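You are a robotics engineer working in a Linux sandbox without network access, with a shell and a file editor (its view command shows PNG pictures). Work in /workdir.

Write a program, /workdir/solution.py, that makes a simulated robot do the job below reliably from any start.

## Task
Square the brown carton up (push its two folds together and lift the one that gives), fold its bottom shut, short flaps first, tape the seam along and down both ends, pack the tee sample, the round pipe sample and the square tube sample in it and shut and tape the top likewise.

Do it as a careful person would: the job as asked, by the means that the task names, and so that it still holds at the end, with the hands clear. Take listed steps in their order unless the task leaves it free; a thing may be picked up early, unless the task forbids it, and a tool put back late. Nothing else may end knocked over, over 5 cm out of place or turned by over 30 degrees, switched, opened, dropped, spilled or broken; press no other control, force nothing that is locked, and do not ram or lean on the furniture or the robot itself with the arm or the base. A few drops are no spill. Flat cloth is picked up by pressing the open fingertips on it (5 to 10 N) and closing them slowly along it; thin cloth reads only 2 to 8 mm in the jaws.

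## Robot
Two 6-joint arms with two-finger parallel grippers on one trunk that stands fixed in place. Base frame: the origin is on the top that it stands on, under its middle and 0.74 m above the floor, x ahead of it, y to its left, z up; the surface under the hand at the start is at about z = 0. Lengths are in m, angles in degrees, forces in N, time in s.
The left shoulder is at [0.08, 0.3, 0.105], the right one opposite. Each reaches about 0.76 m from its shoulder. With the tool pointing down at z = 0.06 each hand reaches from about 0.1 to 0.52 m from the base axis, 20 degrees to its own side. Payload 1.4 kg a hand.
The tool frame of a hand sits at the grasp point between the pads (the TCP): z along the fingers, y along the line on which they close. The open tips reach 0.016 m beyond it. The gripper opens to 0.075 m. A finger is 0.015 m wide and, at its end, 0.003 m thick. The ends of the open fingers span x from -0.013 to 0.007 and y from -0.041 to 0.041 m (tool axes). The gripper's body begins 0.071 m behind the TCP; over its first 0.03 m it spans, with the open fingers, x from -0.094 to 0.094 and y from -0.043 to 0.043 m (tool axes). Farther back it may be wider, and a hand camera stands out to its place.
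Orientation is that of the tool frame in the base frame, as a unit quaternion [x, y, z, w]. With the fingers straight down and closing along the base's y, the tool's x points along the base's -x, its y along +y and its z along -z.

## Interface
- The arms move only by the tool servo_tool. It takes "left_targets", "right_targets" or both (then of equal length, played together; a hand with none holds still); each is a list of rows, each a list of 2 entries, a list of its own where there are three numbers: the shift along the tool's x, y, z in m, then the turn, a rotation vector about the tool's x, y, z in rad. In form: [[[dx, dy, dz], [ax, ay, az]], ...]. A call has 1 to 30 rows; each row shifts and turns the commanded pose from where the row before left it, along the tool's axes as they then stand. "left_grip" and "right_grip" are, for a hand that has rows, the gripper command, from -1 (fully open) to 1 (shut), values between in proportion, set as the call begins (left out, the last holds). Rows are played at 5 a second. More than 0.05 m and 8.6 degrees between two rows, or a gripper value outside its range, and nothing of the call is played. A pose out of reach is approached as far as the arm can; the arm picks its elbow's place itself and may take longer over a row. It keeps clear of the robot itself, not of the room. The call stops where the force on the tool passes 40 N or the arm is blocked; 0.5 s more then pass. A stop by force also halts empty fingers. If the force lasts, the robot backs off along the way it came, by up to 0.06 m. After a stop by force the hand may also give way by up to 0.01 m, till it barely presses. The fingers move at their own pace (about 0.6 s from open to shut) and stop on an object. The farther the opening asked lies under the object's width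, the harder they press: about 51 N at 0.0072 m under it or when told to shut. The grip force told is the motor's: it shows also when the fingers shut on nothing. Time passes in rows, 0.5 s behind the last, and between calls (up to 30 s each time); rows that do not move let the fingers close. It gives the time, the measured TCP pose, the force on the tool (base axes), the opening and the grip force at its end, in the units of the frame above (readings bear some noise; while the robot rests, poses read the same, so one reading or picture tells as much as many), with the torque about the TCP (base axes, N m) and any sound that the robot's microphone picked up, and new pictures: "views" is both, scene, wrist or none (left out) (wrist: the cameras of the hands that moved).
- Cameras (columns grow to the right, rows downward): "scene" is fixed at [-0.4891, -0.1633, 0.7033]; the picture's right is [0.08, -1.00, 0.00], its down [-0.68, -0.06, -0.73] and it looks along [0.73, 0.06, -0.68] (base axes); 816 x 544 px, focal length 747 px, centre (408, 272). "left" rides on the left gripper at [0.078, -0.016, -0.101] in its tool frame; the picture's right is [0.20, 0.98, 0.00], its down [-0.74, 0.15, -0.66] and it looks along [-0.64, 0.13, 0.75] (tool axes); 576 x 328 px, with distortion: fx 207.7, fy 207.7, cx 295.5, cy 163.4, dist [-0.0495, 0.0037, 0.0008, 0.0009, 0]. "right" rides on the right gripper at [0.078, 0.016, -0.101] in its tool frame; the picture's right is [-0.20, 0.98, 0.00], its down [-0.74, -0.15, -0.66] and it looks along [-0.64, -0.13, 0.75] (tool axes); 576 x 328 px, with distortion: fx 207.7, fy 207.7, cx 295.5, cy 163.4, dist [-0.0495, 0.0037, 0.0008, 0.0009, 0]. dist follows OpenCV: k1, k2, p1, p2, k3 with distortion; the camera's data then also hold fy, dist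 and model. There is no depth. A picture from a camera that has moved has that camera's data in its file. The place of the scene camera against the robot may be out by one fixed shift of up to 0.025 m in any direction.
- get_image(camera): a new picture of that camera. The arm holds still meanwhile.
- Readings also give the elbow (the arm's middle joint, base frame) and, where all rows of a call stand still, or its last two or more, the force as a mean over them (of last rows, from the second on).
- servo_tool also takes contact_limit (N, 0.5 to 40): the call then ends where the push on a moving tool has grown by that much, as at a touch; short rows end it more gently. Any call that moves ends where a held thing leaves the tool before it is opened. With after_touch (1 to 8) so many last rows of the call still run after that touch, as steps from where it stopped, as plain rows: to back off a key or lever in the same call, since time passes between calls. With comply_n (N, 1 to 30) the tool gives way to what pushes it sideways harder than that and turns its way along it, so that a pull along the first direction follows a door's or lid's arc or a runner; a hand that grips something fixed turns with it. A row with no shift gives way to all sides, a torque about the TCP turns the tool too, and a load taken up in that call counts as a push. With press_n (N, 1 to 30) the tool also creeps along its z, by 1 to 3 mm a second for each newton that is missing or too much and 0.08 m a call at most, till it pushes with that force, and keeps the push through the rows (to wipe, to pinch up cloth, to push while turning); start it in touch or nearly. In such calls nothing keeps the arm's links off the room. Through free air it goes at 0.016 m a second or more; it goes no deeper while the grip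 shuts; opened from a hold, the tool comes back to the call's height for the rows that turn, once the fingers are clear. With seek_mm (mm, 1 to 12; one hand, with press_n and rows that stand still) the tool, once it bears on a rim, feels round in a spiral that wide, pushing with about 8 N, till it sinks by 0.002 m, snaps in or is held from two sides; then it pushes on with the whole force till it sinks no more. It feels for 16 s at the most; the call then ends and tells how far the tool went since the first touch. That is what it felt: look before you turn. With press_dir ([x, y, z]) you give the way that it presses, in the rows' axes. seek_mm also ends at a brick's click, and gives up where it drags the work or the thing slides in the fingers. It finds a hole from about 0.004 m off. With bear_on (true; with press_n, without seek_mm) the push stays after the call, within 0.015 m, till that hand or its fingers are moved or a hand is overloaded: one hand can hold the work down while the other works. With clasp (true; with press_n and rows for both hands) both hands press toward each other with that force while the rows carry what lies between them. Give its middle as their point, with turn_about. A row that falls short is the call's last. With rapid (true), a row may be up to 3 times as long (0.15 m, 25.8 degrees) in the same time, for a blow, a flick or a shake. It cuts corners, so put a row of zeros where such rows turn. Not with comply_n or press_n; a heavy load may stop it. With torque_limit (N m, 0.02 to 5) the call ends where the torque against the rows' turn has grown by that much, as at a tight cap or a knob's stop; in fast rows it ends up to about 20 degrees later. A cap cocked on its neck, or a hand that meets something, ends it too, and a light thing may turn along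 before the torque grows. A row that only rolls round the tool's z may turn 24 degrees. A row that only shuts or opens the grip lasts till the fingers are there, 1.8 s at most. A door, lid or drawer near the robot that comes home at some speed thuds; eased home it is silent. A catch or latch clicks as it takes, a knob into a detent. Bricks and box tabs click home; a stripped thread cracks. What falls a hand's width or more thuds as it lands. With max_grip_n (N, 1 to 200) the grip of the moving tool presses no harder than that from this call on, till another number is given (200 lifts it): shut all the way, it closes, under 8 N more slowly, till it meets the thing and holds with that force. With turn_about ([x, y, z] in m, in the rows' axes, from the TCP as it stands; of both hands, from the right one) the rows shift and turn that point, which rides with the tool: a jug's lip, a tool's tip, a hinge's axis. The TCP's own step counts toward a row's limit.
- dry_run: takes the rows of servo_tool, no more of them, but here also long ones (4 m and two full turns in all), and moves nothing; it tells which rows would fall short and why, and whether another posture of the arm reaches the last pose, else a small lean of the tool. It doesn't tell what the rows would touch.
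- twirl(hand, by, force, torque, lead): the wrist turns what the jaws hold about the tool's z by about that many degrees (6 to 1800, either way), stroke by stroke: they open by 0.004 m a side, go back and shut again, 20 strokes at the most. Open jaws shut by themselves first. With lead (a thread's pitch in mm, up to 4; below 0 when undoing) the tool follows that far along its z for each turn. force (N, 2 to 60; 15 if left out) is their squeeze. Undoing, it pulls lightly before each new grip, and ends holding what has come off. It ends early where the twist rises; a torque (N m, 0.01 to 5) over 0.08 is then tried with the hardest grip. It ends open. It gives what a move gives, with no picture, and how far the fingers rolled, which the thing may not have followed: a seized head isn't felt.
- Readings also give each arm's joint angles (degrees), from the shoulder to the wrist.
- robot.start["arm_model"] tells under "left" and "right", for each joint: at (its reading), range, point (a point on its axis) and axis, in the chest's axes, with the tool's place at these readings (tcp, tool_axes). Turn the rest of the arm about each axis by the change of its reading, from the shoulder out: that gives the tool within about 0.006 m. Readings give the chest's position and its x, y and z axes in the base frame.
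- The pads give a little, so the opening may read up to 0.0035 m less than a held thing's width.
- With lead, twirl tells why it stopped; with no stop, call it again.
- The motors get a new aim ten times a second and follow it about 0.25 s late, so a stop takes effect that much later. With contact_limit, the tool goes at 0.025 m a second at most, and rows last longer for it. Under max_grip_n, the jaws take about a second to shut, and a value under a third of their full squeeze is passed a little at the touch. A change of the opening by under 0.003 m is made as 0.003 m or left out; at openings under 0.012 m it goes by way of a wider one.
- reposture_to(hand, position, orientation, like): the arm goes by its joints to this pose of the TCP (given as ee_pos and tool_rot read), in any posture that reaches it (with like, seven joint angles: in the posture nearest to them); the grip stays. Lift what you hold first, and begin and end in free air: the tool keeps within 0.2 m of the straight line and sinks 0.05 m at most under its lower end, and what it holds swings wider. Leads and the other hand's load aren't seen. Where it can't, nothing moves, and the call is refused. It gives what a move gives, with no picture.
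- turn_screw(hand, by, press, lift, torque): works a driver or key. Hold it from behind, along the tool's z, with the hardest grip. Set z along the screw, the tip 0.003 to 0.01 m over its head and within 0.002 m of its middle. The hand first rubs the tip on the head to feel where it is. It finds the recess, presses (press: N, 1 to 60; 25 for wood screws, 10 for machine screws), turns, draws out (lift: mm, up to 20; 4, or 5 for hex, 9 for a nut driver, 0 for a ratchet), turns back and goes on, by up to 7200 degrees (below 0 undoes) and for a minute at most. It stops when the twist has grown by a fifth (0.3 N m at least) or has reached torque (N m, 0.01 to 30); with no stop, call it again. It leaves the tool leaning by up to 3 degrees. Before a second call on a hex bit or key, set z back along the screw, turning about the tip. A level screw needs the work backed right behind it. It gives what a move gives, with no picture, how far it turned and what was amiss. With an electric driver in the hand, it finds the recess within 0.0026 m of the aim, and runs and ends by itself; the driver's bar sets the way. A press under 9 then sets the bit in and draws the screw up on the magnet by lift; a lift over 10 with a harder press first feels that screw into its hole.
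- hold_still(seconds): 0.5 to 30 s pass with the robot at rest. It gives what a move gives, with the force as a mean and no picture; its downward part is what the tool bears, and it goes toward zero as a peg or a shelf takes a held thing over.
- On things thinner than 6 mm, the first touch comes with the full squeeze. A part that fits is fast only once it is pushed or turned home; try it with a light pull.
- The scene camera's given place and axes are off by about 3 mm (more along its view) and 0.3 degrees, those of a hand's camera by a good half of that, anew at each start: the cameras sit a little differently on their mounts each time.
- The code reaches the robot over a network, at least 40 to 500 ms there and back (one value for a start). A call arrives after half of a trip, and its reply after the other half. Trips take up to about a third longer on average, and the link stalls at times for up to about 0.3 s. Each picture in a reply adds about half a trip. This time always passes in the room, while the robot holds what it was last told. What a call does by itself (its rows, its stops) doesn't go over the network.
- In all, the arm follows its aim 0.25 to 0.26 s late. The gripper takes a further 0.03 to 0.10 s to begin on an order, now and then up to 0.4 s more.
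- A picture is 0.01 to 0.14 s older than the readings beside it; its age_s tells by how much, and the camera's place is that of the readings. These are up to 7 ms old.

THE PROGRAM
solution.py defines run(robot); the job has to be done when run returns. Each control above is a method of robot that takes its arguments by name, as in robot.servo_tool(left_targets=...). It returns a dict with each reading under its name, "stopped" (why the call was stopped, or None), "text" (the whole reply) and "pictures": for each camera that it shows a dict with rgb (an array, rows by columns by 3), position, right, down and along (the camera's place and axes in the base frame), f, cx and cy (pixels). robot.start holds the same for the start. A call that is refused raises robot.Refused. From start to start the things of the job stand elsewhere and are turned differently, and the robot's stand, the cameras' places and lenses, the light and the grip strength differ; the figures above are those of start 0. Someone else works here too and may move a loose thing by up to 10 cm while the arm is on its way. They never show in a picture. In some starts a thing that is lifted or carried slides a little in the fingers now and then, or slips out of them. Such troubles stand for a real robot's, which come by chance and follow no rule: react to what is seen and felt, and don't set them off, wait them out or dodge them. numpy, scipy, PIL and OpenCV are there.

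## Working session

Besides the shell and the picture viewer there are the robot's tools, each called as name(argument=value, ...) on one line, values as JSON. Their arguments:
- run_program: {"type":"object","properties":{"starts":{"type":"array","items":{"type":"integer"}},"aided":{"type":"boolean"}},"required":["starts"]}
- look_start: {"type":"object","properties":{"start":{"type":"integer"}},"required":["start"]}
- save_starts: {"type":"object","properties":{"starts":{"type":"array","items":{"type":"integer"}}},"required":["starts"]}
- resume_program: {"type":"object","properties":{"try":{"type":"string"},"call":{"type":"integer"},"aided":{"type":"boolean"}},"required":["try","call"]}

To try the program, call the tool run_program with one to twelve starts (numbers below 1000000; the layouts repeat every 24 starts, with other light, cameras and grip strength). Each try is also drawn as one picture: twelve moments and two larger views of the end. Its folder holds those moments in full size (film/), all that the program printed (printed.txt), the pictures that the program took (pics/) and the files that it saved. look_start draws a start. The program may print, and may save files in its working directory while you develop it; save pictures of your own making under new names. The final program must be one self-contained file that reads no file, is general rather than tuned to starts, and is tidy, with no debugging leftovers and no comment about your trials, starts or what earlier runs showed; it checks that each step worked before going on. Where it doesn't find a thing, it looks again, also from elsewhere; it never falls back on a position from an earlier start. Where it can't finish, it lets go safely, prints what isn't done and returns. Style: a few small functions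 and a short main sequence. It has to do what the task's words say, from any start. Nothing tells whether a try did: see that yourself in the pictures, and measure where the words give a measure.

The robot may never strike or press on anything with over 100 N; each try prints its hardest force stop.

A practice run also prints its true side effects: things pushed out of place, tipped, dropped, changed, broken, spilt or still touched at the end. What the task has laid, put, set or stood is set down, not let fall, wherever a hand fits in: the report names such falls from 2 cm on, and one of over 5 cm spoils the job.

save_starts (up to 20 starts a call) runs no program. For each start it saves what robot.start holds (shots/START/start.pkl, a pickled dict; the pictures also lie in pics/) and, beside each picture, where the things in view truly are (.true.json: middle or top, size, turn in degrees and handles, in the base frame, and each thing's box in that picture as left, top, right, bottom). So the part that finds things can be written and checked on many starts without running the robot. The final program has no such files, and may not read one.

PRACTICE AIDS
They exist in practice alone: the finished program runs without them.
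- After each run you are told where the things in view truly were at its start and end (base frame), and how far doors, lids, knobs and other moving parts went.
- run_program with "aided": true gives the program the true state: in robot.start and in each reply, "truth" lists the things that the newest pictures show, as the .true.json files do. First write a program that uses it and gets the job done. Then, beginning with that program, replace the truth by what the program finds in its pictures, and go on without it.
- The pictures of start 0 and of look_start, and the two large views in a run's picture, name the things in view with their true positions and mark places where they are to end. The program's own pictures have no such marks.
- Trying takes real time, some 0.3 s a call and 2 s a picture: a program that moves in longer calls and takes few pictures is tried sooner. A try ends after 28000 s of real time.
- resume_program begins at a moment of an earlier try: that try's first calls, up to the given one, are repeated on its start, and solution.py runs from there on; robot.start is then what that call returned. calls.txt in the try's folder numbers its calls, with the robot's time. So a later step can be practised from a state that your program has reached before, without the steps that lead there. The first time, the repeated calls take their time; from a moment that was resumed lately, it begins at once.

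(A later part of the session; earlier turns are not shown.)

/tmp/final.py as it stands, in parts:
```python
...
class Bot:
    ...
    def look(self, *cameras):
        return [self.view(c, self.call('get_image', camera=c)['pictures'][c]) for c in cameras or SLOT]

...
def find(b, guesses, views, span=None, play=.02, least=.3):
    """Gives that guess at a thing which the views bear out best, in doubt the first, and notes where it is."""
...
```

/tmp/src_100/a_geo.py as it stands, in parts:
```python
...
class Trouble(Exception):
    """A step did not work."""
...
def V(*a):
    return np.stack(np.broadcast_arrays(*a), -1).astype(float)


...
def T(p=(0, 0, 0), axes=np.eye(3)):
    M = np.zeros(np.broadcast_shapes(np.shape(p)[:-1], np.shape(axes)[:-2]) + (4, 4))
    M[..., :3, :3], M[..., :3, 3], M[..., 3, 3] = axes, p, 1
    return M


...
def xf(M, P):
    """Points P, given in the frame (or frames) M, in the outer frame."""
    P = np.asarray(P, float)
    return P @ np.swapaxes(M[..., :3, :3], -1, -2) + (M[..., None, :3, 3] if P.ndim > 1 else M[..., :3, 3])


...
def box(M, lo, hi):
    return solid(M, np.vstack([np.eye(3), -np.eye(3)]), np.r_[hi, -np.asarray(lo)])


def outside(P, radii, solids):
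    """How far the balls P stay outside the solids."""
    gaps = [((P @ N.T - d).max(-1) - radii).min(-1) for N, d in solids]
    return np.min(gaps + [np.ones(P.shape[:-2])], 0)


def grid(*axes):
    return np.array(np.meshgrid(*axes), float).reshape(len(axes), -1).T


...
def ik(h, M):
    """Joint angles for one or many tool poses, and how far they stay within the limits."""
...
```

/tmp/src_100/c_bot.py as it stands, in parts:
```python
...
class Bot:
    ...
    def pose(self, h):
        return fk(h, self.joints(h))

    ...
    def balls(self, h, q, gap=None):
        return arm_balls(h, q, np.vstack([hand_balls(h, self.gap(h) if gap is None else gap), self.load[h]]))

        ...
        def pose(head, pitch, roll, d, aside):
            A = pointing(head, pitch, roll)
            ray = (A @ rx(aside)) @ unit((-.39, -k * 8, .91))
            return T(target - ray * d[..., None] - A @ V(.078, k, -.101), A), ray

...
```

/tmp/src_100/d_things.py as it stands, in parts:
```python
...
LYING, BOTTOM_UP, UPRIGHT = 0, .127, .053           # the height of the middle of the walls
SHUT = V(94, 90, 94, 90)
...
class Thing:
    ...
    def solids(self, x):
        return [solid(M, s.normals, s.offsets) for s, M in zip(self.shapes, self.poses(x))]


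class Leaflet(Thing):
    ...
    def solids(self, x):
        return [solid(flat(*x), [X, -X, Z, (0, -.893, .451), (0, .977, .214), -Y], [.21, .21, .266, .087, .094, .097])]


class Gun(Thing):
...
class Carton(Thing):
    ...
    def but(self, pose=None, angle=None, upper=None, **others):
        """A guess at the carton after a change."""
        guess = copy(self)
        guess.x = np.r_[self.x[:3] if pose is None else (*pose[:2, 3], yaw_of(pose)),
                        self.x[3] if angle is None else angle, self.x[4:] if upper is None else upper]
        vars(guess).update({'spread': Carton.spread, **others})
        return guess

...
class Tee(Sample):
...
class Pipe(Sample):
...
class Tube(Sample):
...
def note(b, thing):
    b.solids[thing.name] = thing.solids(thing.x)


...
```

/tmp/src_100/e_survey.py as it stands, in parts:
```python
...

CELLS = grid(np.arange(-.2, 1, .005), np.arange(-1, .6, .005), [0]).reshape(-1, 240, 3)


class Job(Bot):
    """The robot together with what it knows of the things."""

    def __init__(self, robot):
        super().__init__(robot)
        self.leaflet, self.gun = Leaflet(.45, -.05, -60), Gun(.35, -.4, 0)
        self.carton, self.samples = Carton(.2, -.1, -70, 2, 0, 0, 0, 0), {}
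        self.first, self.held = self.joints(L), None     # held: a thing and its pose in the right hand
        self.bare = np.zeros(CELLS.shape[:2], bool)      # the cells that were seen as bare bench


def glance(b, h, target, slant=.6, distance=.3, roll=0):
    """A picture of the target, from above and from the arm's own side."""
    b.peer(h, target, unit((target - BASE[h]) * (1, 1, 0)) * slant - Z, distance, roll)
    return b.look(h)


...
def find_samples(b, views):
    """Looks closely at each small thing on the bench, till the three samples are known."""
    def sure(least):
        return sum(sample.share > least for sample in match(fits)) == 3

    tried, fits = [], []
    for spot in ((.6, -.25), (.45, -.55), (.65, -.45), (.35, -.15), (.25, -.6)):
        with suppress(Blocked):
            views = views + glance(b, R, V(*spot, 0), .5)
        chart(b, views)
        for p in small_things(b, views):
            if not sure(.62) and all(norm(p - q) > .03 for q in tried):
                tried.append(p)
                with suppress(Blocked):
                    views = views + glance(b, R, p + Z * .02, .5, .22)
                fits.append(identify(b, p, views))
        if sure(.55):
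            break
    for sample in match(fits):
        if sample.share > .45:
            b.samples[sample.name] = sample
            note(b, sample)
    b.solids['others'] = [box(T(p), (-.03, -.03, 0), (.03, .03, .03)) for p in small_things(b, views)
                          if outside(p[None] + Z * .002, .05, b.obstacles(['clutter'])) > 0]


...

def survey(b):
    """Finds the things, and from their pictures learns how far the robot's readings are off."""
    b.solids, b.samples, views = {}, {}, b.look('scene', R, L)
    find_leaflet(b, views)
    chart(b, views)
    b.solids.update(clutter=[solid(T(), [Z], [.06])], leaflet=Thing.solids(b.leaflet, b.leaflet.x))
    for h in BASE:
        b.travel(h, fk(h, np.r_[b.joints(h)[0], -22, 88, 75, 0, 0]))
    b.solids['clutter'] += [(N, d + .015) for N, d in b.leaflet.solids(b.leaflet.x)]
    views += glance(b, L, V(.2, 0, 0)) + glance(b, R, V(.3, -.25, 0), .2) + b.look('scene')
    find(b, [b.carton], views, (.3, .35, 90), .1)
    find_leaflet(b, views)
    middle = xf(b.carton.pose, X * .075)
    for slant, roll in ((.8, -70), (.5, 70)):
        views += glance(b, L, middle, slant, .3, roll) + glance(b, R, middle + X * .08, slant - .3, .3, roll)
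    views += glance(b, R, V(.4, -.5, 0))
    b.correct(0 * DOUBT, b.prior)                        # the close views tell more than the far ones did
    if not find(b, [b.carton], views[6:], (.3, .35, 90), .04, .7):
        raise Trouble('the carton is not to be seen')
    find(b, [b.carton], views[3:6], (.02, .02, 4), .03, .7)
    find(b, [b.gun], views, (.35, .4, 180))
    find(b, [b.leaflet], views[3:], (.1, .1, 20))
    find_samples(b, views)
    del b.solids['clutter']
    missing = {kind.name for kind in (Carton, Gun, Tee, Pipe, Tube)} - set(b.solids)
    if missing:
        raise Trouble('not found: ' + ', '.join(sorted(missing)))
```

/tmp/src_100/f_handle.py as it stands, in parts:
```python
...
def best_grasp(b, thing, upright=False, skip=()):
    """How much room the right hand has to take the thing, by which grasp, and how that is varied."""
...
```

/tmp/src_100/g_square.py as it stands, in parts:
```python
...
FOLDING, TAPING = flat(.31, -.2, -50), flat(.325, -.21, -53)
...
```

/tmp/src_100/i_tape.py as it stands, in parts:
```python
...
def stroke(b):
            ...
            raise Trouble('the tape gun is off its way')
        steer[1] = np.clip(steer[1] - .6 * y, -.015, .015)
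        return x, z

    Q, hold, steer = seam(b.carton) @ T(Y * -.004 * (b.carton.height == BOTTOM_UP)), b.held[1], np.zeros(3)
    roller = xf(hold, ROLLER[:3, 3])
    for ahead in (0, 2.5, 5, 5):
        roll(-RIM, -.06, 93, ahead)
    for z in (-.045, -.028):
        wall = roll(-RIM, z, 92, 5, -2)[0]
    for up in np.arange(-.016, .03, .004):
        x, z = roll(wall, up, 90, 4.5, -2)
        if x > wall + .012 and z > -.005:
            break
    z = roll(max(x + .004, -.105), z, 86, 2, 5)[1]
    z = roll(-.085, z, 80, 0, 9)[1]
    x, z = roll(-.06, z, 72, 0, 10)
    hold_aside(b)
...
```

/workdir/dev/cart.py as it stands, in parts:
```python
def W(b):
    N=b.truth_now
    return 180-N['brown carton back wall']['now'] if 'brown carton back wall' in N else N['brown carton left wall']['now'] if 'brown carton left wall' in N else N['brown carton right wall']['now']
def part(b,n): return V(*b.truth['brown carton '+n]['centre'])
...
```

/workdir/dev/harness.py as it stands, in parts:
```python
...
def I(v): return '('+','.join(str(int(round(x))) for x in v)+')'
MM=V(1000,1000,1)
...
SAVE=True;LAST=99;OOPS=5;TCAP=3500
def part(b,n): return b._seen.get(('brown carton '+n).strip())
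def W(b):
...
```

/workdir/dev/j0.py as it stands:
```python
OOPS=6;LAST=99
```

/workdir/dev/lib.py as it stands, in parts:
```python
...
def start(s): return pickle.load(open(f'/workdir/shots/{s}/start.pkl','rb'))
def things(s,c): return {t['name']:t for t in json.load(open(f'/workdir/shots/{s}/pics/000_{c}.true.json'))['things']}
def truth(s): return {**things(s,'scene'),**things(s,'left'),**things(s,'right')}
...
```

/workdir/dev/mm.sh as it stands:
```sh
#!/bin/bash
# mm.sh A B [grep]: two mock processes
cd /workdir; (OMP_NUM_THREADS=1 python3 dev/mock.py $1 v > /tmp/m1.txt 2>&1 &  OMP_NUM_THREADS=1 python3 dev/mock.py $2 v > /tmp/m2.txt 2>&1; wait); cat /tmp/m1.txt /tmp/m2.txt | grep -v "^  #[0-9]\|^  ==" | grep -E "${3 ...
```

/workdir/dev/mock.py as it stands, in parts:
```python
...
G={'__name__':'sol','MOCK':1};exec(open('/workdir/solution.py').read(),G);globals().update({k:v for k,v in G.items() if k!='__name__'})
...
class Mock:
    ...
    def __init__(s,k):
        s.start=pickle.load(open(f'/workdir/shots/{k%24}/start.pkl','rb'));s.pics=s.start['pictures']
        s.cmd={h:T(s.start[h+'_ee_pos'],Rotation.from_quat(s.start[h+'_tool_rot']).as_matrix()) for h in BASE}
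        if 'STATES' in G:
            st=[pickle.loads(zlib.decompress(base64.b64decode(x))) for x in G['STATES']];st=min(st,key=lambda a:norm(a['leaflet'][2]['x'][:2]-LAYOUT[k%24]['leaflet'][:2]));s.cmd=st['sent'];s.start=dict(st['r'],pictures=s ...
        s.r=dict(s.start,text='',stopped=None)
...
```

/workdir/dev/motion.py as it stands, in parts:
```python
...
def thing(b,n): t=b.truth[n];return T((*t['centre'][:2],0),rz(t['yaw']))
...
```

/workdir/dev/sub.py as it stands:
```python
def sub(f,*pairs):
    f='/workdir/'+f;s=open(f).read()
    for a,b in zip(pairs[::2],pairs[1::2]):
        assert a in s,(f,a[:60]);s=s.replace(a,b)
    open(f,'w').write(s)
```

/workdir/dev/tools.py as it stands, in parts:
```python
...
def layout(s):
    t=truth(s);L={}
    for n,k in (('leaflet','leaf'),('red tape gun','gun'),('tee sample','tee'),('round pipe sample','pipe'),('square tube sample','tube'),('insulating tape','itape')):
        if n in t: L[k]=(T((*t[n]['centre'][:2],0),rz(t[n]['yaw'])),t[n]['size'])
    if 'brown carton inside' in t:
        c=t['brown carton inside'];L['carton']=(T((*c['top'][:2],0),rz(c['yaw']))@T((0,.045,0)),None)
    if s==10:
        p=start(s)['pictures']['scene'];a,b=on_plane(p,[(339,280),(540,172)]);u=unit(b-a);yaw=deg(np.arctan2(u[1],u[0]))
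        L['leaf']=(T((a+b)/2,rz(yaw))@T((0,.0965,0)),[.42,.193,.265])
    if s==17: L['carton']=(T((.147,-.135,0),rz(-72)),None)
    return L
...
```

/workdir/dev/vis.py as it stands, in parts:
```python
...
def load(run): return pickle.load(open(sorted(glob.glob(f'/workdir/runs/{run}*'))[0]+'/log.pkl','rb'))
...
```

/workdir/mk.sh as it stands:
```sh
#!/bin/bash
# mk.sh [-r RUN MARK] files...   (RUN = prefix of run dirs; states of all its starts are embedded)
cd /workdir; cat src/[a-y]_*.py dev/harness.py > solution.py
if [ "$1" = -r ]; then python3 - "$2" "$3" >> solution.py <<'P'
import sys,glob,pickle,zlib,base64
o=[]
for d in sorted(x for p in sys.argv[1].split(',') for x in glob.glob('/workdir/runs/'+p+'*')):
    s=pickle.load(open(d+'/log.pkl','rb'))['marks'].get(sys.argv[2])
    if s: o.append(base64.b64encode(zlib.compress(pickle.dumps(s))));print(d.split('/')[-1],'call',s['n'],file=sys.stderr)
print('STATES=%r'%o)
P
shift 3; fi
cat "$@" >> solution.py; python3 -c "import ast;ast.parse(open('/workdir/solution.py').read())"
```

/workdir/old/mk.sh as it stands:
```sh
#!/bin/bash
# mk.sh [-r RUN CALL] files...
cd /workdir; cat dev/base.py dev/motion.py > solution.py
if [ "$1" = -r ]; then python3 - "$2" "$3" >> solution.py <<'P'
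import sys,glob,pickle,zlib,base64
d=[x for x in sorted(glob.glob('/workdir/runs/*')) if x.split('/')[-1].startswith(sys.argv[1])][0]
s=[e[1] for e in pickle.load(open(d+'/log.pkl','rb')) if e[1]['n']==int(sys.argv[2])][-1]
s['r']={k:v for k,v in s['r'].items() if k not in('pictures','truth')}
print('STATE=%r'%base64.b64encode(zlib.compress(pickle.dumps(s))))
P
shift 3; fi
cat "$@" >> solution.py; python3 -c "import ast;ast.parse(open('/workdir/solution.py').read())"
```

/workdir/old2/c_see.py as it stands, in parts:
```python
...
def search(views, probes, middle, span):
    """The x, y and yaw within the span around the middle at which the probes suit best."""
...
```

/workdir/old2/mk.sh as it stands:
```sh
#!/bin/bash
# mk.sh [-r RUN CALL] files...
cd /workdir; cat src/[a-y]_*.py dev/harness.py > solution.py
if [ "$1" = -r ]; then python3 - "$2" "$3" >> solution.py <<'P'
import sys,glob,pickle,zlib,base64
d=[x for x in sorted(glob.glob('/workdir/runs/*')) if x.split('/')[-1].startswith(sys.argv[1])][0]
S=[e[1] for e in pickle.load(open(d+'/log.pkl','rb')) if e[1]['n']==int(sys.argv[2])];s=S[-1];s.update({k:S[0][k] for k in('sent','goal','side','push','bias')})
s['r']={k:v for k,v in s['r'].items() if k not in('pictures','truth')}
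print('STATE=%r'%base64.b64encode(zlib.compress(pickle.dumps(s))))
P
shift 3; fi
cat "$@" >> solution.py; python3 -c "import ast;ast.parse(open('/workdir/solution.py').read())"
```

```bash
cd /workdir; python3 - <<'E'
exec(open('dev/sub.py').read())
sub('src/i_tape.py','''    for z in (-.045, -.028):
''','''    for z in (-.057, -.045, -.028):
''')
sub('src/e_survey.py','''CELLS = grid(np.arange(-.2, 1, .005), np.arange(-1, .6, .005), [0]).reshape(-1, 240, 3)
''','''CELLS = grid(np.arange(-.2, 1, .005), np.arange(-1, .6, .005), [0]).reshape(-1, 240, 3)
SWEEP = (.6, -.25), (.45, -.55), (.65, -.45), (.35, -.15), (.25, -.6)      # where the right hand's camera searches
''','''    """The robot together with what it knows of the things."""
''','''    """The robot together with what it knows of the things. At first, that is only where a search for each begins."""
''','''    for spot in ((.6, -.25), (.45, -.55), (.65, -.45), (.35, -.15), (.25, -.6)):
''','''    for spot in SWEEP:
''','''def survey(b):
''','''def search(b, thing, views, *how):
    """Searches the whole bench for the thing, with more views from elsewhere till it is found."""
    spots = list(SWEEP)
    while not find(b, [thing], views, *how):
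        if not spots:
            raise Trouble(f'the {thing.name} is not to be seen')
        with suppress(Blocked):
            views = views + glance(b, R, V(*spots.pop(), 0), .5) + b.look('scene')


def survey(b):
''','''    if not find(b, [b.carton], views[6:], (.3, .35, 90), .04, .7):
        raise Trouble('the carton is not to be seen')
''','''    search(b, b.carton, views[6:], (.3, .35, 90), .04, .7)
''','''    find(b, [b.gun], views, (.35, .4, 180))
''','''    search(b, b.gun, views, (.35, .4, 180))
''','''{kind.name for kind in (Carton, Gun, Tee, Pipe, Tube)} - set(b.solids)''','''{kind.name for kind in (Tee, Pipe, Tube)} - set(b.samples)''')
E
grep -h "find carton [0-9]*v\|find tape gun" runs/09[89]_*/printed.txt | awk '{n=substr($1,2)+0} n<40 && n>14 {print $3,$4,$5,$6}' | grep "carton 5v\|gun" | awk '{print $1,$(NF-1)~/v/?$NF:$(NF-1)}' | sort | tr '\n' ';' | cut -c1-1500; echo; python3 dev/final.py /tmp/final.py; sed -n 60,290p src/a_geo.py
```

```text
carton 0.89;carton 0.89;carton 0.91;carton 0.91;carton 0.91;carton 0.92;carton 0.93;carton 0.93;carton 0.93;carton 0.93;carton 0.93;carton 0.93;carton 0.93;carton 0.94;carton 0.94;carton 0.94;carton 0.94;carton 0.94;carton 0.94;carton 0.94;carton 0.95;carton 0.95;carton 0.95;carton 0.95;tape 0.62;tape 0.72;tape 0.74;tape 0.76;tape 0.77;tape 0.77;tape 0.78;tape 0.78;tape 0.78;tape 0.79;tape 0.80;tape 0.80;tape 0.81;tape 0.81;tape 0.81;tape 0.81;tape 0.81;tape 0.82;tape 0.82;tape 0.83;tape 0.83;tape 0.83;tape 0.84;tape 0.84;tape 0.84;tape 0.84;tape 0.84;tape 0.85;tape 0.85;tape 0.87;

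undefined set()
unused anywhere set()
attributes never read set()
unused in grasps {'upright'}
2486 lines
    return turn(2, a)


def rot(v):
    return Rotation.from_rotvec(v).as_matrix()


def rotvec(M):
    return Rotation.from_matrix(M).as_rotvec()


def T(p=(0, 0, 0), axes=np.eye(3)):
    M = np.zeros(np.broadcast_shapes(np.shape(p)[:-1], np.shape(axes)[:-2]) + (4, 4))
    M[..., :3, :3], M[..., :3, 3], M[..., 3, 3] = axes, p, 1
    return M


def inv(M):
    return np.linalg.inv(M)


def xf(M, P):
    """Points P, given in the frame (or frames) M, in the outer frame."""
    P = np.asarray(P, float)
    return P @ np.swapaxes(M[..., :3, :3], -1, -2) + (M[..., None, :3, 3] if P.ndim > 1 else M[..., :3, 3])


def shift(M, d):
    return T(d) @ M


def frame(z, x):
    z = unit(z)
    x = unit(np.asarray(x, float) - z * (z @ np.asarray(x, float)))
    return np.stack([x, np.cross(z, x), z], 1)


def flat(x, y, yaw, z=0):
    return T(V(x, y, z), rz(yaw))


def yaw_of(M):
    return deg(np.arctan2(M[1, 0], M[0, 0]))


def lerp(A, B, t):
    return T(A[:3, 3] + (B[:3, 3] - A[:3, 3]) * t, A[:3, :3] @ rot(rotvec(A[:3, :3].T @ B[:3, :3]) * t))


def dist(A, B):
    return norm(A[:3, 3] - B[:3, 3]), deg(norm(rotvec(A[:3, :3].T @ B[:3, :3])))


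def line(A, B, step=.03, angle=7):
    d, a = dist(A, B)
    n = max(1, int(np.ceil(max(d / step, a / angle))))
    return [lerp(A, B, (i + 1) / n) for i in range(n)]


def to_segment(P, A, B):
    d = (B - A)[..., None, :]
    P = P - A[..., None, :]
    t = np.clip((P * d).sum(-1) / (d * d).sum(-1), 0, 1)
    return norm(P - t[..., None] * d, axis=-1)


def solid(M, normals, offsets):
    """A convex obstacle: its outward normals and their offsets."""
    N = np.asarray(normals, float) @ M[:3, :3].T
    return N, np.asarray(offsets, float) + N @ M[:3, 3]


def box(M, lo, hi):
    return solid(M, np.vstack([np.eye(3), -np.eye(3)]), np.r_[hi, -np.asarray(lo)])


def outside(P, radii, solids):
    """How far the balls P stay outside the solids."""
    gaps = [((P @ N.T - d).max(-1) - radii).min(-1) for N, d in solids]
    return np.min(gaps + [np.ones(P.shape[:-2])], 0)


def grid(*axes):
    return np.array(np.meshgrid(*axes), float).reshape(len(axes), -1).T


def optimise(score, middle, span, step, count):
    """The numbers within the span around the middle for which score(*numbers) is highest."""
    rng = np.random.default_rng(0)
    tries = middle + np.vstack([0 * span, rng.uniform(-1, 1, (count, len(span))) * span])
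    for size in (.8, .55, .35, .2, .1, 0):
        best = tries[np.argsort(-score(*tries.T))[:30]]
        tries = np.vstack([best, np.repeat(best, 12, 0) + rng.normal(size=(12 * len(best), len(span))) * step * size])
        tries = np.clip(tries, middle - span, middle + span)
    return tries[0]


def choose(room, usual, span, enough=.025):
    """Numbers near the usual ones for which room(*numbers) is enough, or else as large as can be."""
    usual, span = V(*usual), V(*span)
    return optimise(lambda *x: np.minimum(room(*x), enough) - .008 * norm((V(*x) - usual) / span, axis=-1),
                    usual, span, span / 3, 800)


# ---------------------------------------------------------------- the arms

L, R = 'left', 'right'
OTHER = {L: R, R: L}
BUILT = {L: V(.06, .3, .105), R: V(.06, -.3, .105)}
BASE = dict(BUILT)                              # where the arms stand by the latest pictures
LO = {L: V(-173, -88, 2, -88, -88, -118), R: V(-148, -88, 2, -88, -88, -118)}
HI = {L: V(148, 118, 175, 88, 88, 118), R: V(173, 118, 175, 88, 88, 118)}
UPPER, FORE, BEND, LINK = .264, np.hypot(.245, .06), deg(np.arctan2(.06, .245)), .074
FLANGE, REACH = ry(90), V(.044, 0, .1663)
STIFF = V(80, 80, 80, 10, 10, 10)               # N m per rad
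BIAS = V(3, 3, 3, 12, 12, 6)                    # the most by which a joint's aim is corrected
END = V(.002, 0, .016)                          # the end of the shut fingers
TIP = T(-END)
X, Y, Z = np.eye(3)


def pointing(head, pitch, roll=0):
    """Axes of a tool that points toward head and down by pitch; unrolled, its camera is underneath."""
    return rz(head) @ ry(pitch) @ rx(roll) @ FLANGE


def tip(S, p, *angles):
    """The tool pose that has the fingers' end at p, pointing so, in the frame S."""
    return S @ T(p, pointing(*angles)) @ TIP


def chain(h, q):
    """Tool pose and shoulder, elbow and the two wrist points, for one or many sets of joint angles."""
    q1, q2, q3, q4, q5, q6 = np.moveaxis(q, -1, 0)
    A = rz(q1)
    B = A @ ry(q2 + q3 + q4 - 90)
    s = BASE[h] + A[..., 0] * .02
    e = s + (A @ ry(q2))[..., 2] * UPPER
    w = e + (A @ ry(q2 + q3 - BEND))[..., 2] * FORE
    c = w + B[..., 0] * LINK
    axes = B @ rz(-q5) @ rx(q6) @ FLANGE
    return T(c + axes @ REACH, axes), s, e, w, c


def fk(h, q):
    return chain(h, np.asarray(q, float))[0]


def ik(h, M):
    """Joint angles for one or many tool poses, and how far they stay within the limits."""
    M = np.asarray(M)
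    c = M[..., :3, 3] - M[..., :3, :3] @ REACH - BASE[h]
    q1 = deg(np.arctan2(c[..., 1], c[..., 0]))
    A = rz(-q1) @ M[..., :3, :3] @ FLANGE.T
    q5 = -deg(np.arcsin(np.clip(A[..., 1, 0], -1, 1)))
    pitch = wrap(deg(np.arctan2(-A[..., 2, 0], A[..., 0, 0])) - 60) + 60
    A = rz(q5) @ ry(-pitch) @ A
    radius = np.hypot(c[..., 0], c[..., 1])
    out = radius - .02 - LINK * np.cos(rad(pitch))
    up = c[..., 2] + LINK * np.sin(rad(pitch))
    span = np.hypot(out, up)
    g = np.arccos(np.clip((span ** 2 - UPPER ** 2 - FORE ** 2) / (2 * UPPER * FORE), -1, 1))
    q2 = deg(np.arctan2(out, up) - np.arctan2(FORE * np.sin(g), UPPER + FORE * np.cos(g)))
    q3 = deg(g) + BEND
    q = np.stack([q1, q2, q3, pitch + 90 - q2 - q3, q5, deg(np.arctan2(A[..., 2, 1], A[..., 1, 1]))], -1)
    return q, np.min([np.minimum(q - LO[h], HI[h] - q).min(-1), (UPPER + FORE - span) * 1000, (radius - .05) * 400], 0)


def jacobian(h, q):
    M, s, e, w, c = chain(h, q)
    side = rz(q[..., 0])[..., 1]
    axes, points = (np.stack(np.broadcast_arrays(*rows), -1) for rows in (
        (Z, side, side, side, np.cross(side, c - w) / LINK, M[..., :3, 2]), (BASE[h], s, e, w, c, c)))
    return np.concatenate([np.cross(axes, M[..., :3, 3:] - points, axis=-2), axes], -2)


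def lead(h, q, force, at=END):
    """By how much the joints must be aimed beyond q to exert the force at this point of the tool."""
    force, arm = np.broadcast_arrays(force, fk(h, q)[..., :3, :3] @ at)
    wrench = np.concatenate([force, np.cross(arm, force)], -1)
    return deg((wrench[..., None] * jacobian(h, q)).sum(-2) / STIFF)


def slack(q):
    """How far friction leaves each joint behind its aim. It grows with the weight that the joint bears."""
    out = np.sin(rad(np.cumsum(q[..., 1:4], -1) - (0, BEND, 0)))
    borne = abs(out @ [(0, 1, 0, 0, 0, 0), (0, .53, .65, 0, 0, 0), (0, .15, .2, .45, 0, 0)])
    return V(.36, .2, .3, .85, .82, .8) + borne


def joint_line(h, a, b, pace):
    """Tool poses along a straight line of the joints."""
    probe = fk(h, np.linspace(a, b, 21))
    n = 20 / pace * max(max(d / .04, t / 7.5) for d, t in map(dist, probe, probe[1:]))
    return list(fk(h, np.linspace(a, b, int(n) + 3))[1:])


def hand_balls(h, gap):
    """Centres and radii of balls that fill the hand, the two fingertips first."""
    g, k = gap / 2, .016 if h == R else -.016
    half = [(0, g, .004, .011), (-.018, g + .005, -.04, .026), (-.06, .025, -.074, .035)]
    return np.array([(x, y * side, z, r) for x, y, z, r in half for side in (1, -1)]
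                    + [(.08, k, -.11, .024), (.03, 0, -.1, .02), (-.044, 0, -.14, .04)])


def skim(h, axes, normal):
    """By how many degrees the shut hand stands off a face with this normal that its fingertips touch."""
    k = .016 if h == R else -.016
    corners = np.vstack([grid([.007, -.06], [-.027, .027], [-.052]), grid([-.094], [-.043, .043], [-.065]),
                         grid([.1], [k - .022, k + .022], [-.1])]) - END
    return deg(np.arcsin(((corners / norm(corners, axis=1)[:, None]) @ np.swapaxes(axes, -1, -2) @ normal).min(-1)))


def arm_balls(h, q, hand):
    """Centres and radii of balls that fill the hand (first) and the arm, with shoulder and elbow."""
    M, s, e, w, c = chain(h, q)
    links = [c, w] + [e + (w - e) * t for t in np.arange(0, 1, .17)] + [s + (e - s) * t for t in (.3, .58, .85)]
    P = np.concatenate([xf(M, hand[:, :3]), np.stack(links, -2)], -2)
    return P, np.r_[hand[:, 3], .042, .042, .058, .046, [.035] * 4, .038, .046, .056], s, e


def stand():
    """Ends and radii of the camera post and of the feet of the arms."""
    return {'foot': (0 * Z, .055 * Z, .048), 'pole': (.1 * Z, V(-.195, 0, .6), .035),
            **{h: (p - .105 * Z, p - .015 * Z, .065) for h, p in BASE.items()}}


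def off_stand(P, radii):
    return {k: to_segment(P, a, b) - r - radii for k, (a, b, r) in stand().items()}
```

look_start(start=45)

```text
time: 0.0
left_ee_pos: [0.3094, 0.2976, 0.1774]
left_tool_rot: [-0.003, 0.969, 0.001, 0.247]
left_wrist_force: [0.0, -0.3, 0.7]
left_moment: [-0.04, 0.02, 0.0]
left_finger_gap: 0.075
left_gripper_force: 0.1
left_joint angles: [0.8, -20.5, 0.0, 111.2, 60.7, 90.6, 1.0]
left_elbow: [-0.013, 0.301, 0.3519]
right_ee_pos: [0.3988, -0.2936, 0.1215]
right_tool_rot: [0.003, 1.0, 0.006, -0.009]
right_wrist_force: [0.3, -1.0, -0.3]
right_moment: [0.03, -0.04, 0.04]
right_finger_gap: 0.075
right_gripper_force: 0.1
right_joint angles: [0.6, 25.9, 0.0, 73.6, 81.5, 89.3, 0.9]
right_elbow: [0.1952, -0.299, 0.342]
chest position: [-0.0002, -0.0001, 0.1049]
chest axes: [[1.0, 0.0, 0.0], [0.0, 1.0, 0.0], [0.0, 0.0, 1.0]]
pictures: runs/100_start45/pics/000_scene.png, runs/100_start45/pics/000_right.png, runs/100_start45/pics/000_left.png
```

View /workdir/runs/100_start45/pics/000_scene.png

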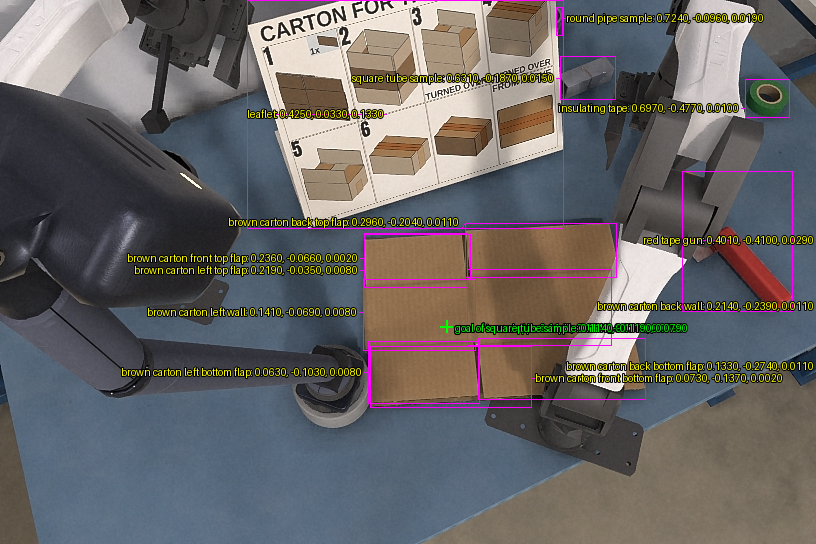

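save_starts(starts=[45,69,93,261,21])

```text
shots/45: start.pkl, pics/000_scene.true.json, pics/000_right.true.json, pics/000_left.true.json
start 69: the simulator could not run this start; take another
start 93: the simulator could not run this start; take another
shots/261: start.pkl, pics/000_scene.true.json, pics/000_right.true.json, pics/000_left.true.json
start 21: the simulator could not run this start; take another
```

```bash
cd /workdir; cat dev/mock_more.py; python3 - <<'E'
exec(open('dev/lib.py').read())
LA=pickle.load(open('dev/layouts.pkl','rb'));print(LA[9] if 9 in LA else LA)
for s in (45,261):
    for k,t in truth(s).items():
        if 'flap' not in k and 'wall' not in k or 'left wall' in k or 'back wall' in k: print(s,k,t['centre'],t.get('yaw'))
E
ls shots/21 2>&1 | head
```

```text
def chart(b,views):
    ly=LAYOUT[K%24];g=ly['tape gun'];sq=abs(g[2]-5)<1;n=V(1,0,0) if sq else V(.707,.707,0);u=V(n[1],-n[0],0);v0=.68 if sq else n[:2]@g[:2]+.535;u0=u[:2]@g[:2]
    P,r,_,_=b.balls(L,b.first);b.solids['wall']=[solid(T(),[-n],[-max(v0-.025,(P@n+r).max()+.002)])];b.bench=solid(T(),[n,-n,u],[v0,.75-v0,u0+.42]);b.bare=(CELLS@n<v0)&(CELLS@n>v0-.75)&(CELLS@u<u0+.42)
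    for k,v in ly.items():
        if 'sample' in k or 'insul' in k: b.bare&=norm(CELLS[...,:2]-v[:2],axis=-1)>.045
    b.bare&=outside(CELLS[...,None,:]+Z*.001,.005,b.obstacles(['clutter']))>0
def find_samples(b,views):
    chart(b,views)
    for k in(Tee,Pipe,Tube): t=k(*LAYOUT[K%24][k.name]);t.share=1;b.samples[t.name]=t;b.solids[t.name]=t.solids(t.x)
G.update(chart=chart,find_samples=find_samples)
_grip=Bot.grip
def grip(s,h,v,**k):
    _grip(s,h,v,**k)
    if v==1:
        import inspect;f=inspect.stack()[1].frame.f_locals
        if 'choice' in f or 'ways' in f: s.now[h+'_finger_gap']=.003
        if 'thing' in f: s.now['right_finger_gap']=f['grasp'].width
Bot.grip=grip
G['check_hold']=lambda b:None
_n=[0]
def bare(b,views):
    _n[0]+=1;return np.zeros(25)*(1 if _n[0]%5 in(3,4,0) else np.nan)
G['bare']=bare
{'tee sample': array([  0.608,  -0.193, 140.   ]), 'round pipe sample': array([   0.685,   -0.099, -132.   ]), 'square tube sample': array([  0.608,  -0.382, -66.   ]), 'tape gun': array([ 0.401, -0.48 , 50.   ]), 'leaflet': array([  0.422,   0.034, -35.   ]), 'insulating tape': array([  0.697,  -0.548, -51.   ]), 'carton': array([  0.1345,  -0.1584, -67.4515])}
45 tee sample [0.753, -0.357, 0.018] -126.0
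ls: cannot access 'shots/21': No such file or directoryTraceback (most recent call last):
  File "<stdin>", line 5, in <module>
KeyError: 'centre'
```

```bash
cd /workdir; python3 - <<'E'
exec(open('dev/lib.py').read())
LA=pickle.load(open('dev/layouts.pkl','rb'))
for s in (45,261):
    for k,t in truth(s).items():
        if 'centre' in t and ('flap' not in k and 'wall' not in k or 'left wall' in k or 'back wall' in k): print(s,k,t['centre'],t.get('yaw'))
        elif 'inside' in k: print(s,k,t)
t=truth(45)
LA[21]={k.replace('red ',''):V(*v['centre'][:2],v.get('yaw',0)) for k,v in t.items() if 'carton' not in k}
print(LA[21]);print(LA[9]['carton'],{k:(v.get('centre'),v.get('top'),v.get('yaw')) for k,v in truth(9).items() if k in('brown carton','brown carton inside','brown carton left wall')})
pickle.dump(LA,open('/tmp/LA.pkl','wb'))
E
```

```text
45 tee sample [0.753, -0.357, 0.018] -126.0
45 brown carton inside {'name': 'brown carton inside', 'top': [0.114, -0.119, 0.079], 'size': [0.208, 0.138], 'yaw': -67.0}
45 round pipe sample [0.724, -0.096, 0.019] -111.0
45 square tube sample [0.631, -0.187, 0.015] 136.0
45 red tape gun [0.401, -0.41, 0.029] 50.0
45 brown carton back wall [0.214, -0.239, 0.011] None
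45 leaflet [0.425, 0.033, 0.133] -50.0
45 brown carton left wall [0.141, -0.069, 0.008] None
45 insulating tape [0.697, -0.477, 0.01] -51.0
261 tee sample [0.753, -0.357, 0.018] -126.0
261 brown carton inside {'name': 'brown carton inside', 'top': [0.114, -0.119, 0.079], 'size': [0.208, 0.138], 'yaw': -67.0}
261 round pipe sample [0.724, -0.096, 0.019] -111.0
261 square tube sample [0.631, -0.187, 0.015] 136.0
261 red tape gun [0.401, -0.41, 0.029] 50.0
261 brown carton back wall [0.214, -0.239, 0.011] None
261 leaflet [0.418, 0.035, 0.133] -49.0
261 brown carton left wall [0.141, -0.069, 0.008] None
261 insulating tape [0.697, -0.477, 0.01] -51.0
{'tee sample': array([   0.753,   -0.357, -126.   ]), 'round pipe sample': array([   0.724,   -0.096, -111.   ]), 'square tube sample': array([  0.631,  -0.187, 136.   ]), 'tape gun': array([ 0.401, -0.41 , 50.   ]), 'leaflet': array([  0.425,   0.033, -50.   ]), 'insulating tape': array([  0.697,  -0.477, -51.   ])}
[  0.1345  -0.1584 -67.4515] {'brown carton inside': (None, [0.093, -0.175, 0.079], -67.0), 'brown carton left wall': ([0.121, -0.126, 0.008], None, None)}
```

```bash
cd /workdir; python3 - <<'E'
import pickle,numpy as np
LA=pickle.load(open('/tmp/LA.pkl','rb'));LA[21]['carton']=np.array([.155,-.102,-66.6]);pickle.dump(LA,open('dev/layouts.pkl','wb'))
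E
sed -i "s#shots/{k%24}/start.pkl#shots/{45 if k%24==21 else k%24}/start.pkl#" dev/mock.py; ./mk.sh dev/j0.py; dev/mm.sh 21 7 "START|TROUBLE|ENOUGH|Not done|Error|File|packed|! r|! g"; grep "#leaflet\|#rake\|#spot\|#grasp\|#haul" /tmp/m1.txt | cut -c1-120
```

```text
START 21 90s: ! room #14 left -0.006; ! room #15 left -0.006; ! room #16 left -0.006; ! room #18 left -0.006; ! reach right (14,59,83,-89,-3,-2) -1.0 18 19; ! reach right (15,57,86,-89,-3,-3) -1.4 0 18; ! guard #97 left -0.015; ! guard #385 right -0.023; ! guard #387 right -0.03; ! guard #389 right -0.029; ! guard #391 right -0.019; ! guard #429 right -0.014; ! guard #431 right -0.019; TROUBLE #491 no room to take the tee ['<lambda>:2453', 'pack:2445', 'put_in:2425', 'fetch:2414', 'bring_closer:2314']; TROUBLE #497 no room to take the tee ['<lambda>:2453', 'pack:2445', 'put_in:2425', 'fetch:2414', 'bring_closer:2314']; TROUBLE #503 no room to take the tee ['<lambda>:2453', 'pack:2445', 'put_in:2425', 'fetch:2414', 'bring_closer:2314']; TROUBLE #509 no room to take the tee ['<lambda>:2453', 'pack:2445', 'put_in:2425', 'fetch:2414', 'bring_closer:2314']; Not done: packing the tee, packing the pipe, packing the tube, folding its top, taping its top, putting things back (no room to take the tee).;
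START 7 98s: ! guard #39 left -0.031; ! guard #327 right -0.024; ! guard #329 right -0.031; ! guard #331 right -0.03; ! guard #333 right -0.02; ! guard #372 right -0.015; ! guard #374 right -0.021; ! guard #376 right -0.013; ! guard #693 right -0.017; ! guard #695 right -0.023; ! guard #697 right -0.022; ! guard #699 right -0.012; ! guard #737 right -0.016; The carton is packed and taped.;
  #leaflet left 0 (407,91,-30,227,22) 0.009
  #grasp square tube sample (0,11,51,-2) 0.011
  #spot square tube sample (531,-217,123) 0.013
  #grasp tape gun (0,0,80,0) 0.012
  #rake round pipe sample (-35,27,8,158) -0.004
  #spot tape gun (468,-528,45) 0.012
  #grasp tape gun (0,0,80,0) 0.012
  #rake tee sample (0,18,10,160) 0.035
  #spot tape gun (468,-528,45) 0.012
  #grasp round pipe sample (0,65,37,3) 0.01
  #spot round pipe sample (329,-515,-69) 0.013
  #grasp tape gun (0,0,80,0) 0.012
  #spot tape gun (468,-528,45) 0.022
  #grasp tee sample (18,-28,40,12) -0.008
  #grasp tee sample (18,-28,40,12) -0.008
  #grasp tee sample (18,-28,40,12) -0.008
  #grasp tee sample (18,-28,40,12) -0.008
```

```bash
cd /workdir; cp dev/mock_more.py /tmp/mock_more_bak.py; cat >> dev/mock_more.py <<'E'
if os.environ.get('DUMP'):
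    _bc=G['bring_closer']
    def bc(b,thing,zone=()):
        print('BC',thing.name,{t.name:I(t.x*MM) for t in (b.gun,b.leaflet,*b.samples.values())},I(b.carton.x[:3]*MM),{k:round(float(best_grasp(b,thing,skip=k)[0]),3) for k in [(),(Gun.name,),(Tube.name,),(Pipe.name,),('carton',),('leaflet',),('wall',),(Gun.name,*b.samples)]},flush=True)
        return _bc(b,thing,zone)
    G['bring_closer']=bc
E
DUMP=1 OMP_NUM_THREADS=1 python3 dev/mock.py 21 v > /tmp/m1.txt 2>&1; sed -i 's/l\[:200\]/l[:500]/' dev/mock.py; grep "BC\|#spot\|#grasp\|#rake" /tmp/m1.txt | cut -c1-500
```

```text
  BC square tube sample {'tape gun': '(401,-410,50)', 'leaflet': '(407,91,-30)', 'tee sample': '(753,-357,-126)', 'round pipe sample': '(724,-96,-111)', 'square tube sample': '(631,-187,136)'} (155,-102
  #grasp square tube sample (0,11,51,-2) 0.011
  #spot square tube sample (531,-217,123) 0.013
  #grasp tape gun (0,0,80,0) 0.012
  #rake round pipe sample (-35,27,8,158) -0.004
  #spot tape gun (468,-528,45) 0.012
  #grasp tape gun (0,0,80,0) 0.012
  #rake tee sample (0,18,10,160) 0.035
  #spot tape gun (468,-528,45) 0.012
  BC round pipe sample {'tape gun': '(468,-528,45)', 'leaflet': '(407,91,-30)', 'tee sample': '(669,-350,-126)', 'round pipe sample': '(645,-70,-111)', 'square tube sample': '(531,-217,123)'} (155,-102,
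  #grasp round pipe sample (0,65,37,3) 0.01
  #spot round pipe sample (329,-515,-69) 0.013
  #grasp tape gun (0,0,80,0) 0.012
  #spot tape gun (468,-528,45) 0.022
  BC tee sample {'tape gun': '(468,-528,45)', 'leaflet': '(407,91,-30)', 'tee sample': '(669,-350,-126)', 'round pipe sample': '(329,-515,-69)', 'square tube sample': '(531,-217,123)'} (325,-210,-53) {(
  #grasp tee sample (18,-28,40,12) -0.008
  BC tee sample {'tape gun': '(468,-528,45)', 'leaflet': '(407,91,-30)', 'tee sample': '(669,-350,-126)', 'round pipe sample': '(329,-515,-69)', 'square tube sample': '(531,-217,123)'} (325,-210,-53) {(
  #grasp tee sample (18,-28,40,12) -0.008
  BC tee sample {'tape gun': '(468,-528,45)', 'leaflet': '(407,91,-30)', 'tee sample': '(669,-350,-126)', 'round pipe sample': '(329,-515,-69)', 'square tube sample': '(531,-217,123)'} (325,-210,-53) {(
  #grasp tee sample (18,-28,40,12) -0.008
  BC tee sample {'tape gun': '(468,-528,45)', 'leaflet': '(407,91,-30)', 'tee sample': '(669,-350,-126)', 'round pipe sample': '(329,-515,-69)', 'square tube sample': '(531,-217,123)'} (325,-210,-53) {(
  #grasp tee sample (18,-28,40,12) -0.008
```

```bash
cd /workdir; cat > /tmp/st.py <<'E'
exec(open('/workdir/dev/lib.py').read())
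class Rob:
    Refused=KeyError
    def __init__(s,st): s.start=st
MM=V(1000,1000,1)
b=Job(Rob(start(45)));b.gun.x=V(.468,-.528,45);b.leaflet.x=V(.407,.091,-30)
b.carton=b.carton.but(TAPING,88,0*SHUT,lower=SHUT,height=UPRIGHT)
for t in (Tee(.669,-.35,-126),Pipe(.329,-.515,-69),Tube(.531,-.217,123)): b.samples[t.name]=t
for t in (b.gun,b.leaflet,b.carton,*b.samples.values()): note(b,t)
thing=b.samples[Tee.name]
for k in [(),(Gun.name,),(Tube.name,),(Pipe.name,),('carton',),('leaflet',),(Gun.name,*b.samples)]:
    r,g,x=best_grasp(b,thing,skip=k);print(k,round(float(r),3),I(x*V(1000,1,1,1)))
_, grasp, x = best_grasp(b, thing, skip=(Gun.name,*b.samples))
P, radii, _, _ = b.balls(R, ik(R, thing.pose @ grasp.pose(*x))[0], grasp.opening)
z=[box(T(p), [-r - .015] * 3, [r + .015] * 3) for p, r in zip(P, radii)]
for o in (b.gun,b.samples[Tube.name]): print(o.name,outside(xf(o.pose, o.balls[:, :3]), o.balls[:, 3], z),outside(P,radii,b.solids[o.name]))
E
python3 /tmp/st.py
```

```text
() -0.008 (18,-28,41,12)
('tape gun',) 0.011 (-7,-27,38,0)
('square tube sample',) -0.008 (18,-28,41,12)
('round pipe sample',) -0.008 (18,-28,41,12)
('carton',) -0.002 (-17,-7,130,-9)
('leaflet',) -0.008 (18,-28,41,12)
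('tape gun', 'tee sample', 'round pipe sample', 'square tube sample') 0.011 (-7,-27,38,0)
tape gun -0.00541942896374515 -0.04108846059718218
square tube sample 0.034041320687069235 0.08262601867833178
```

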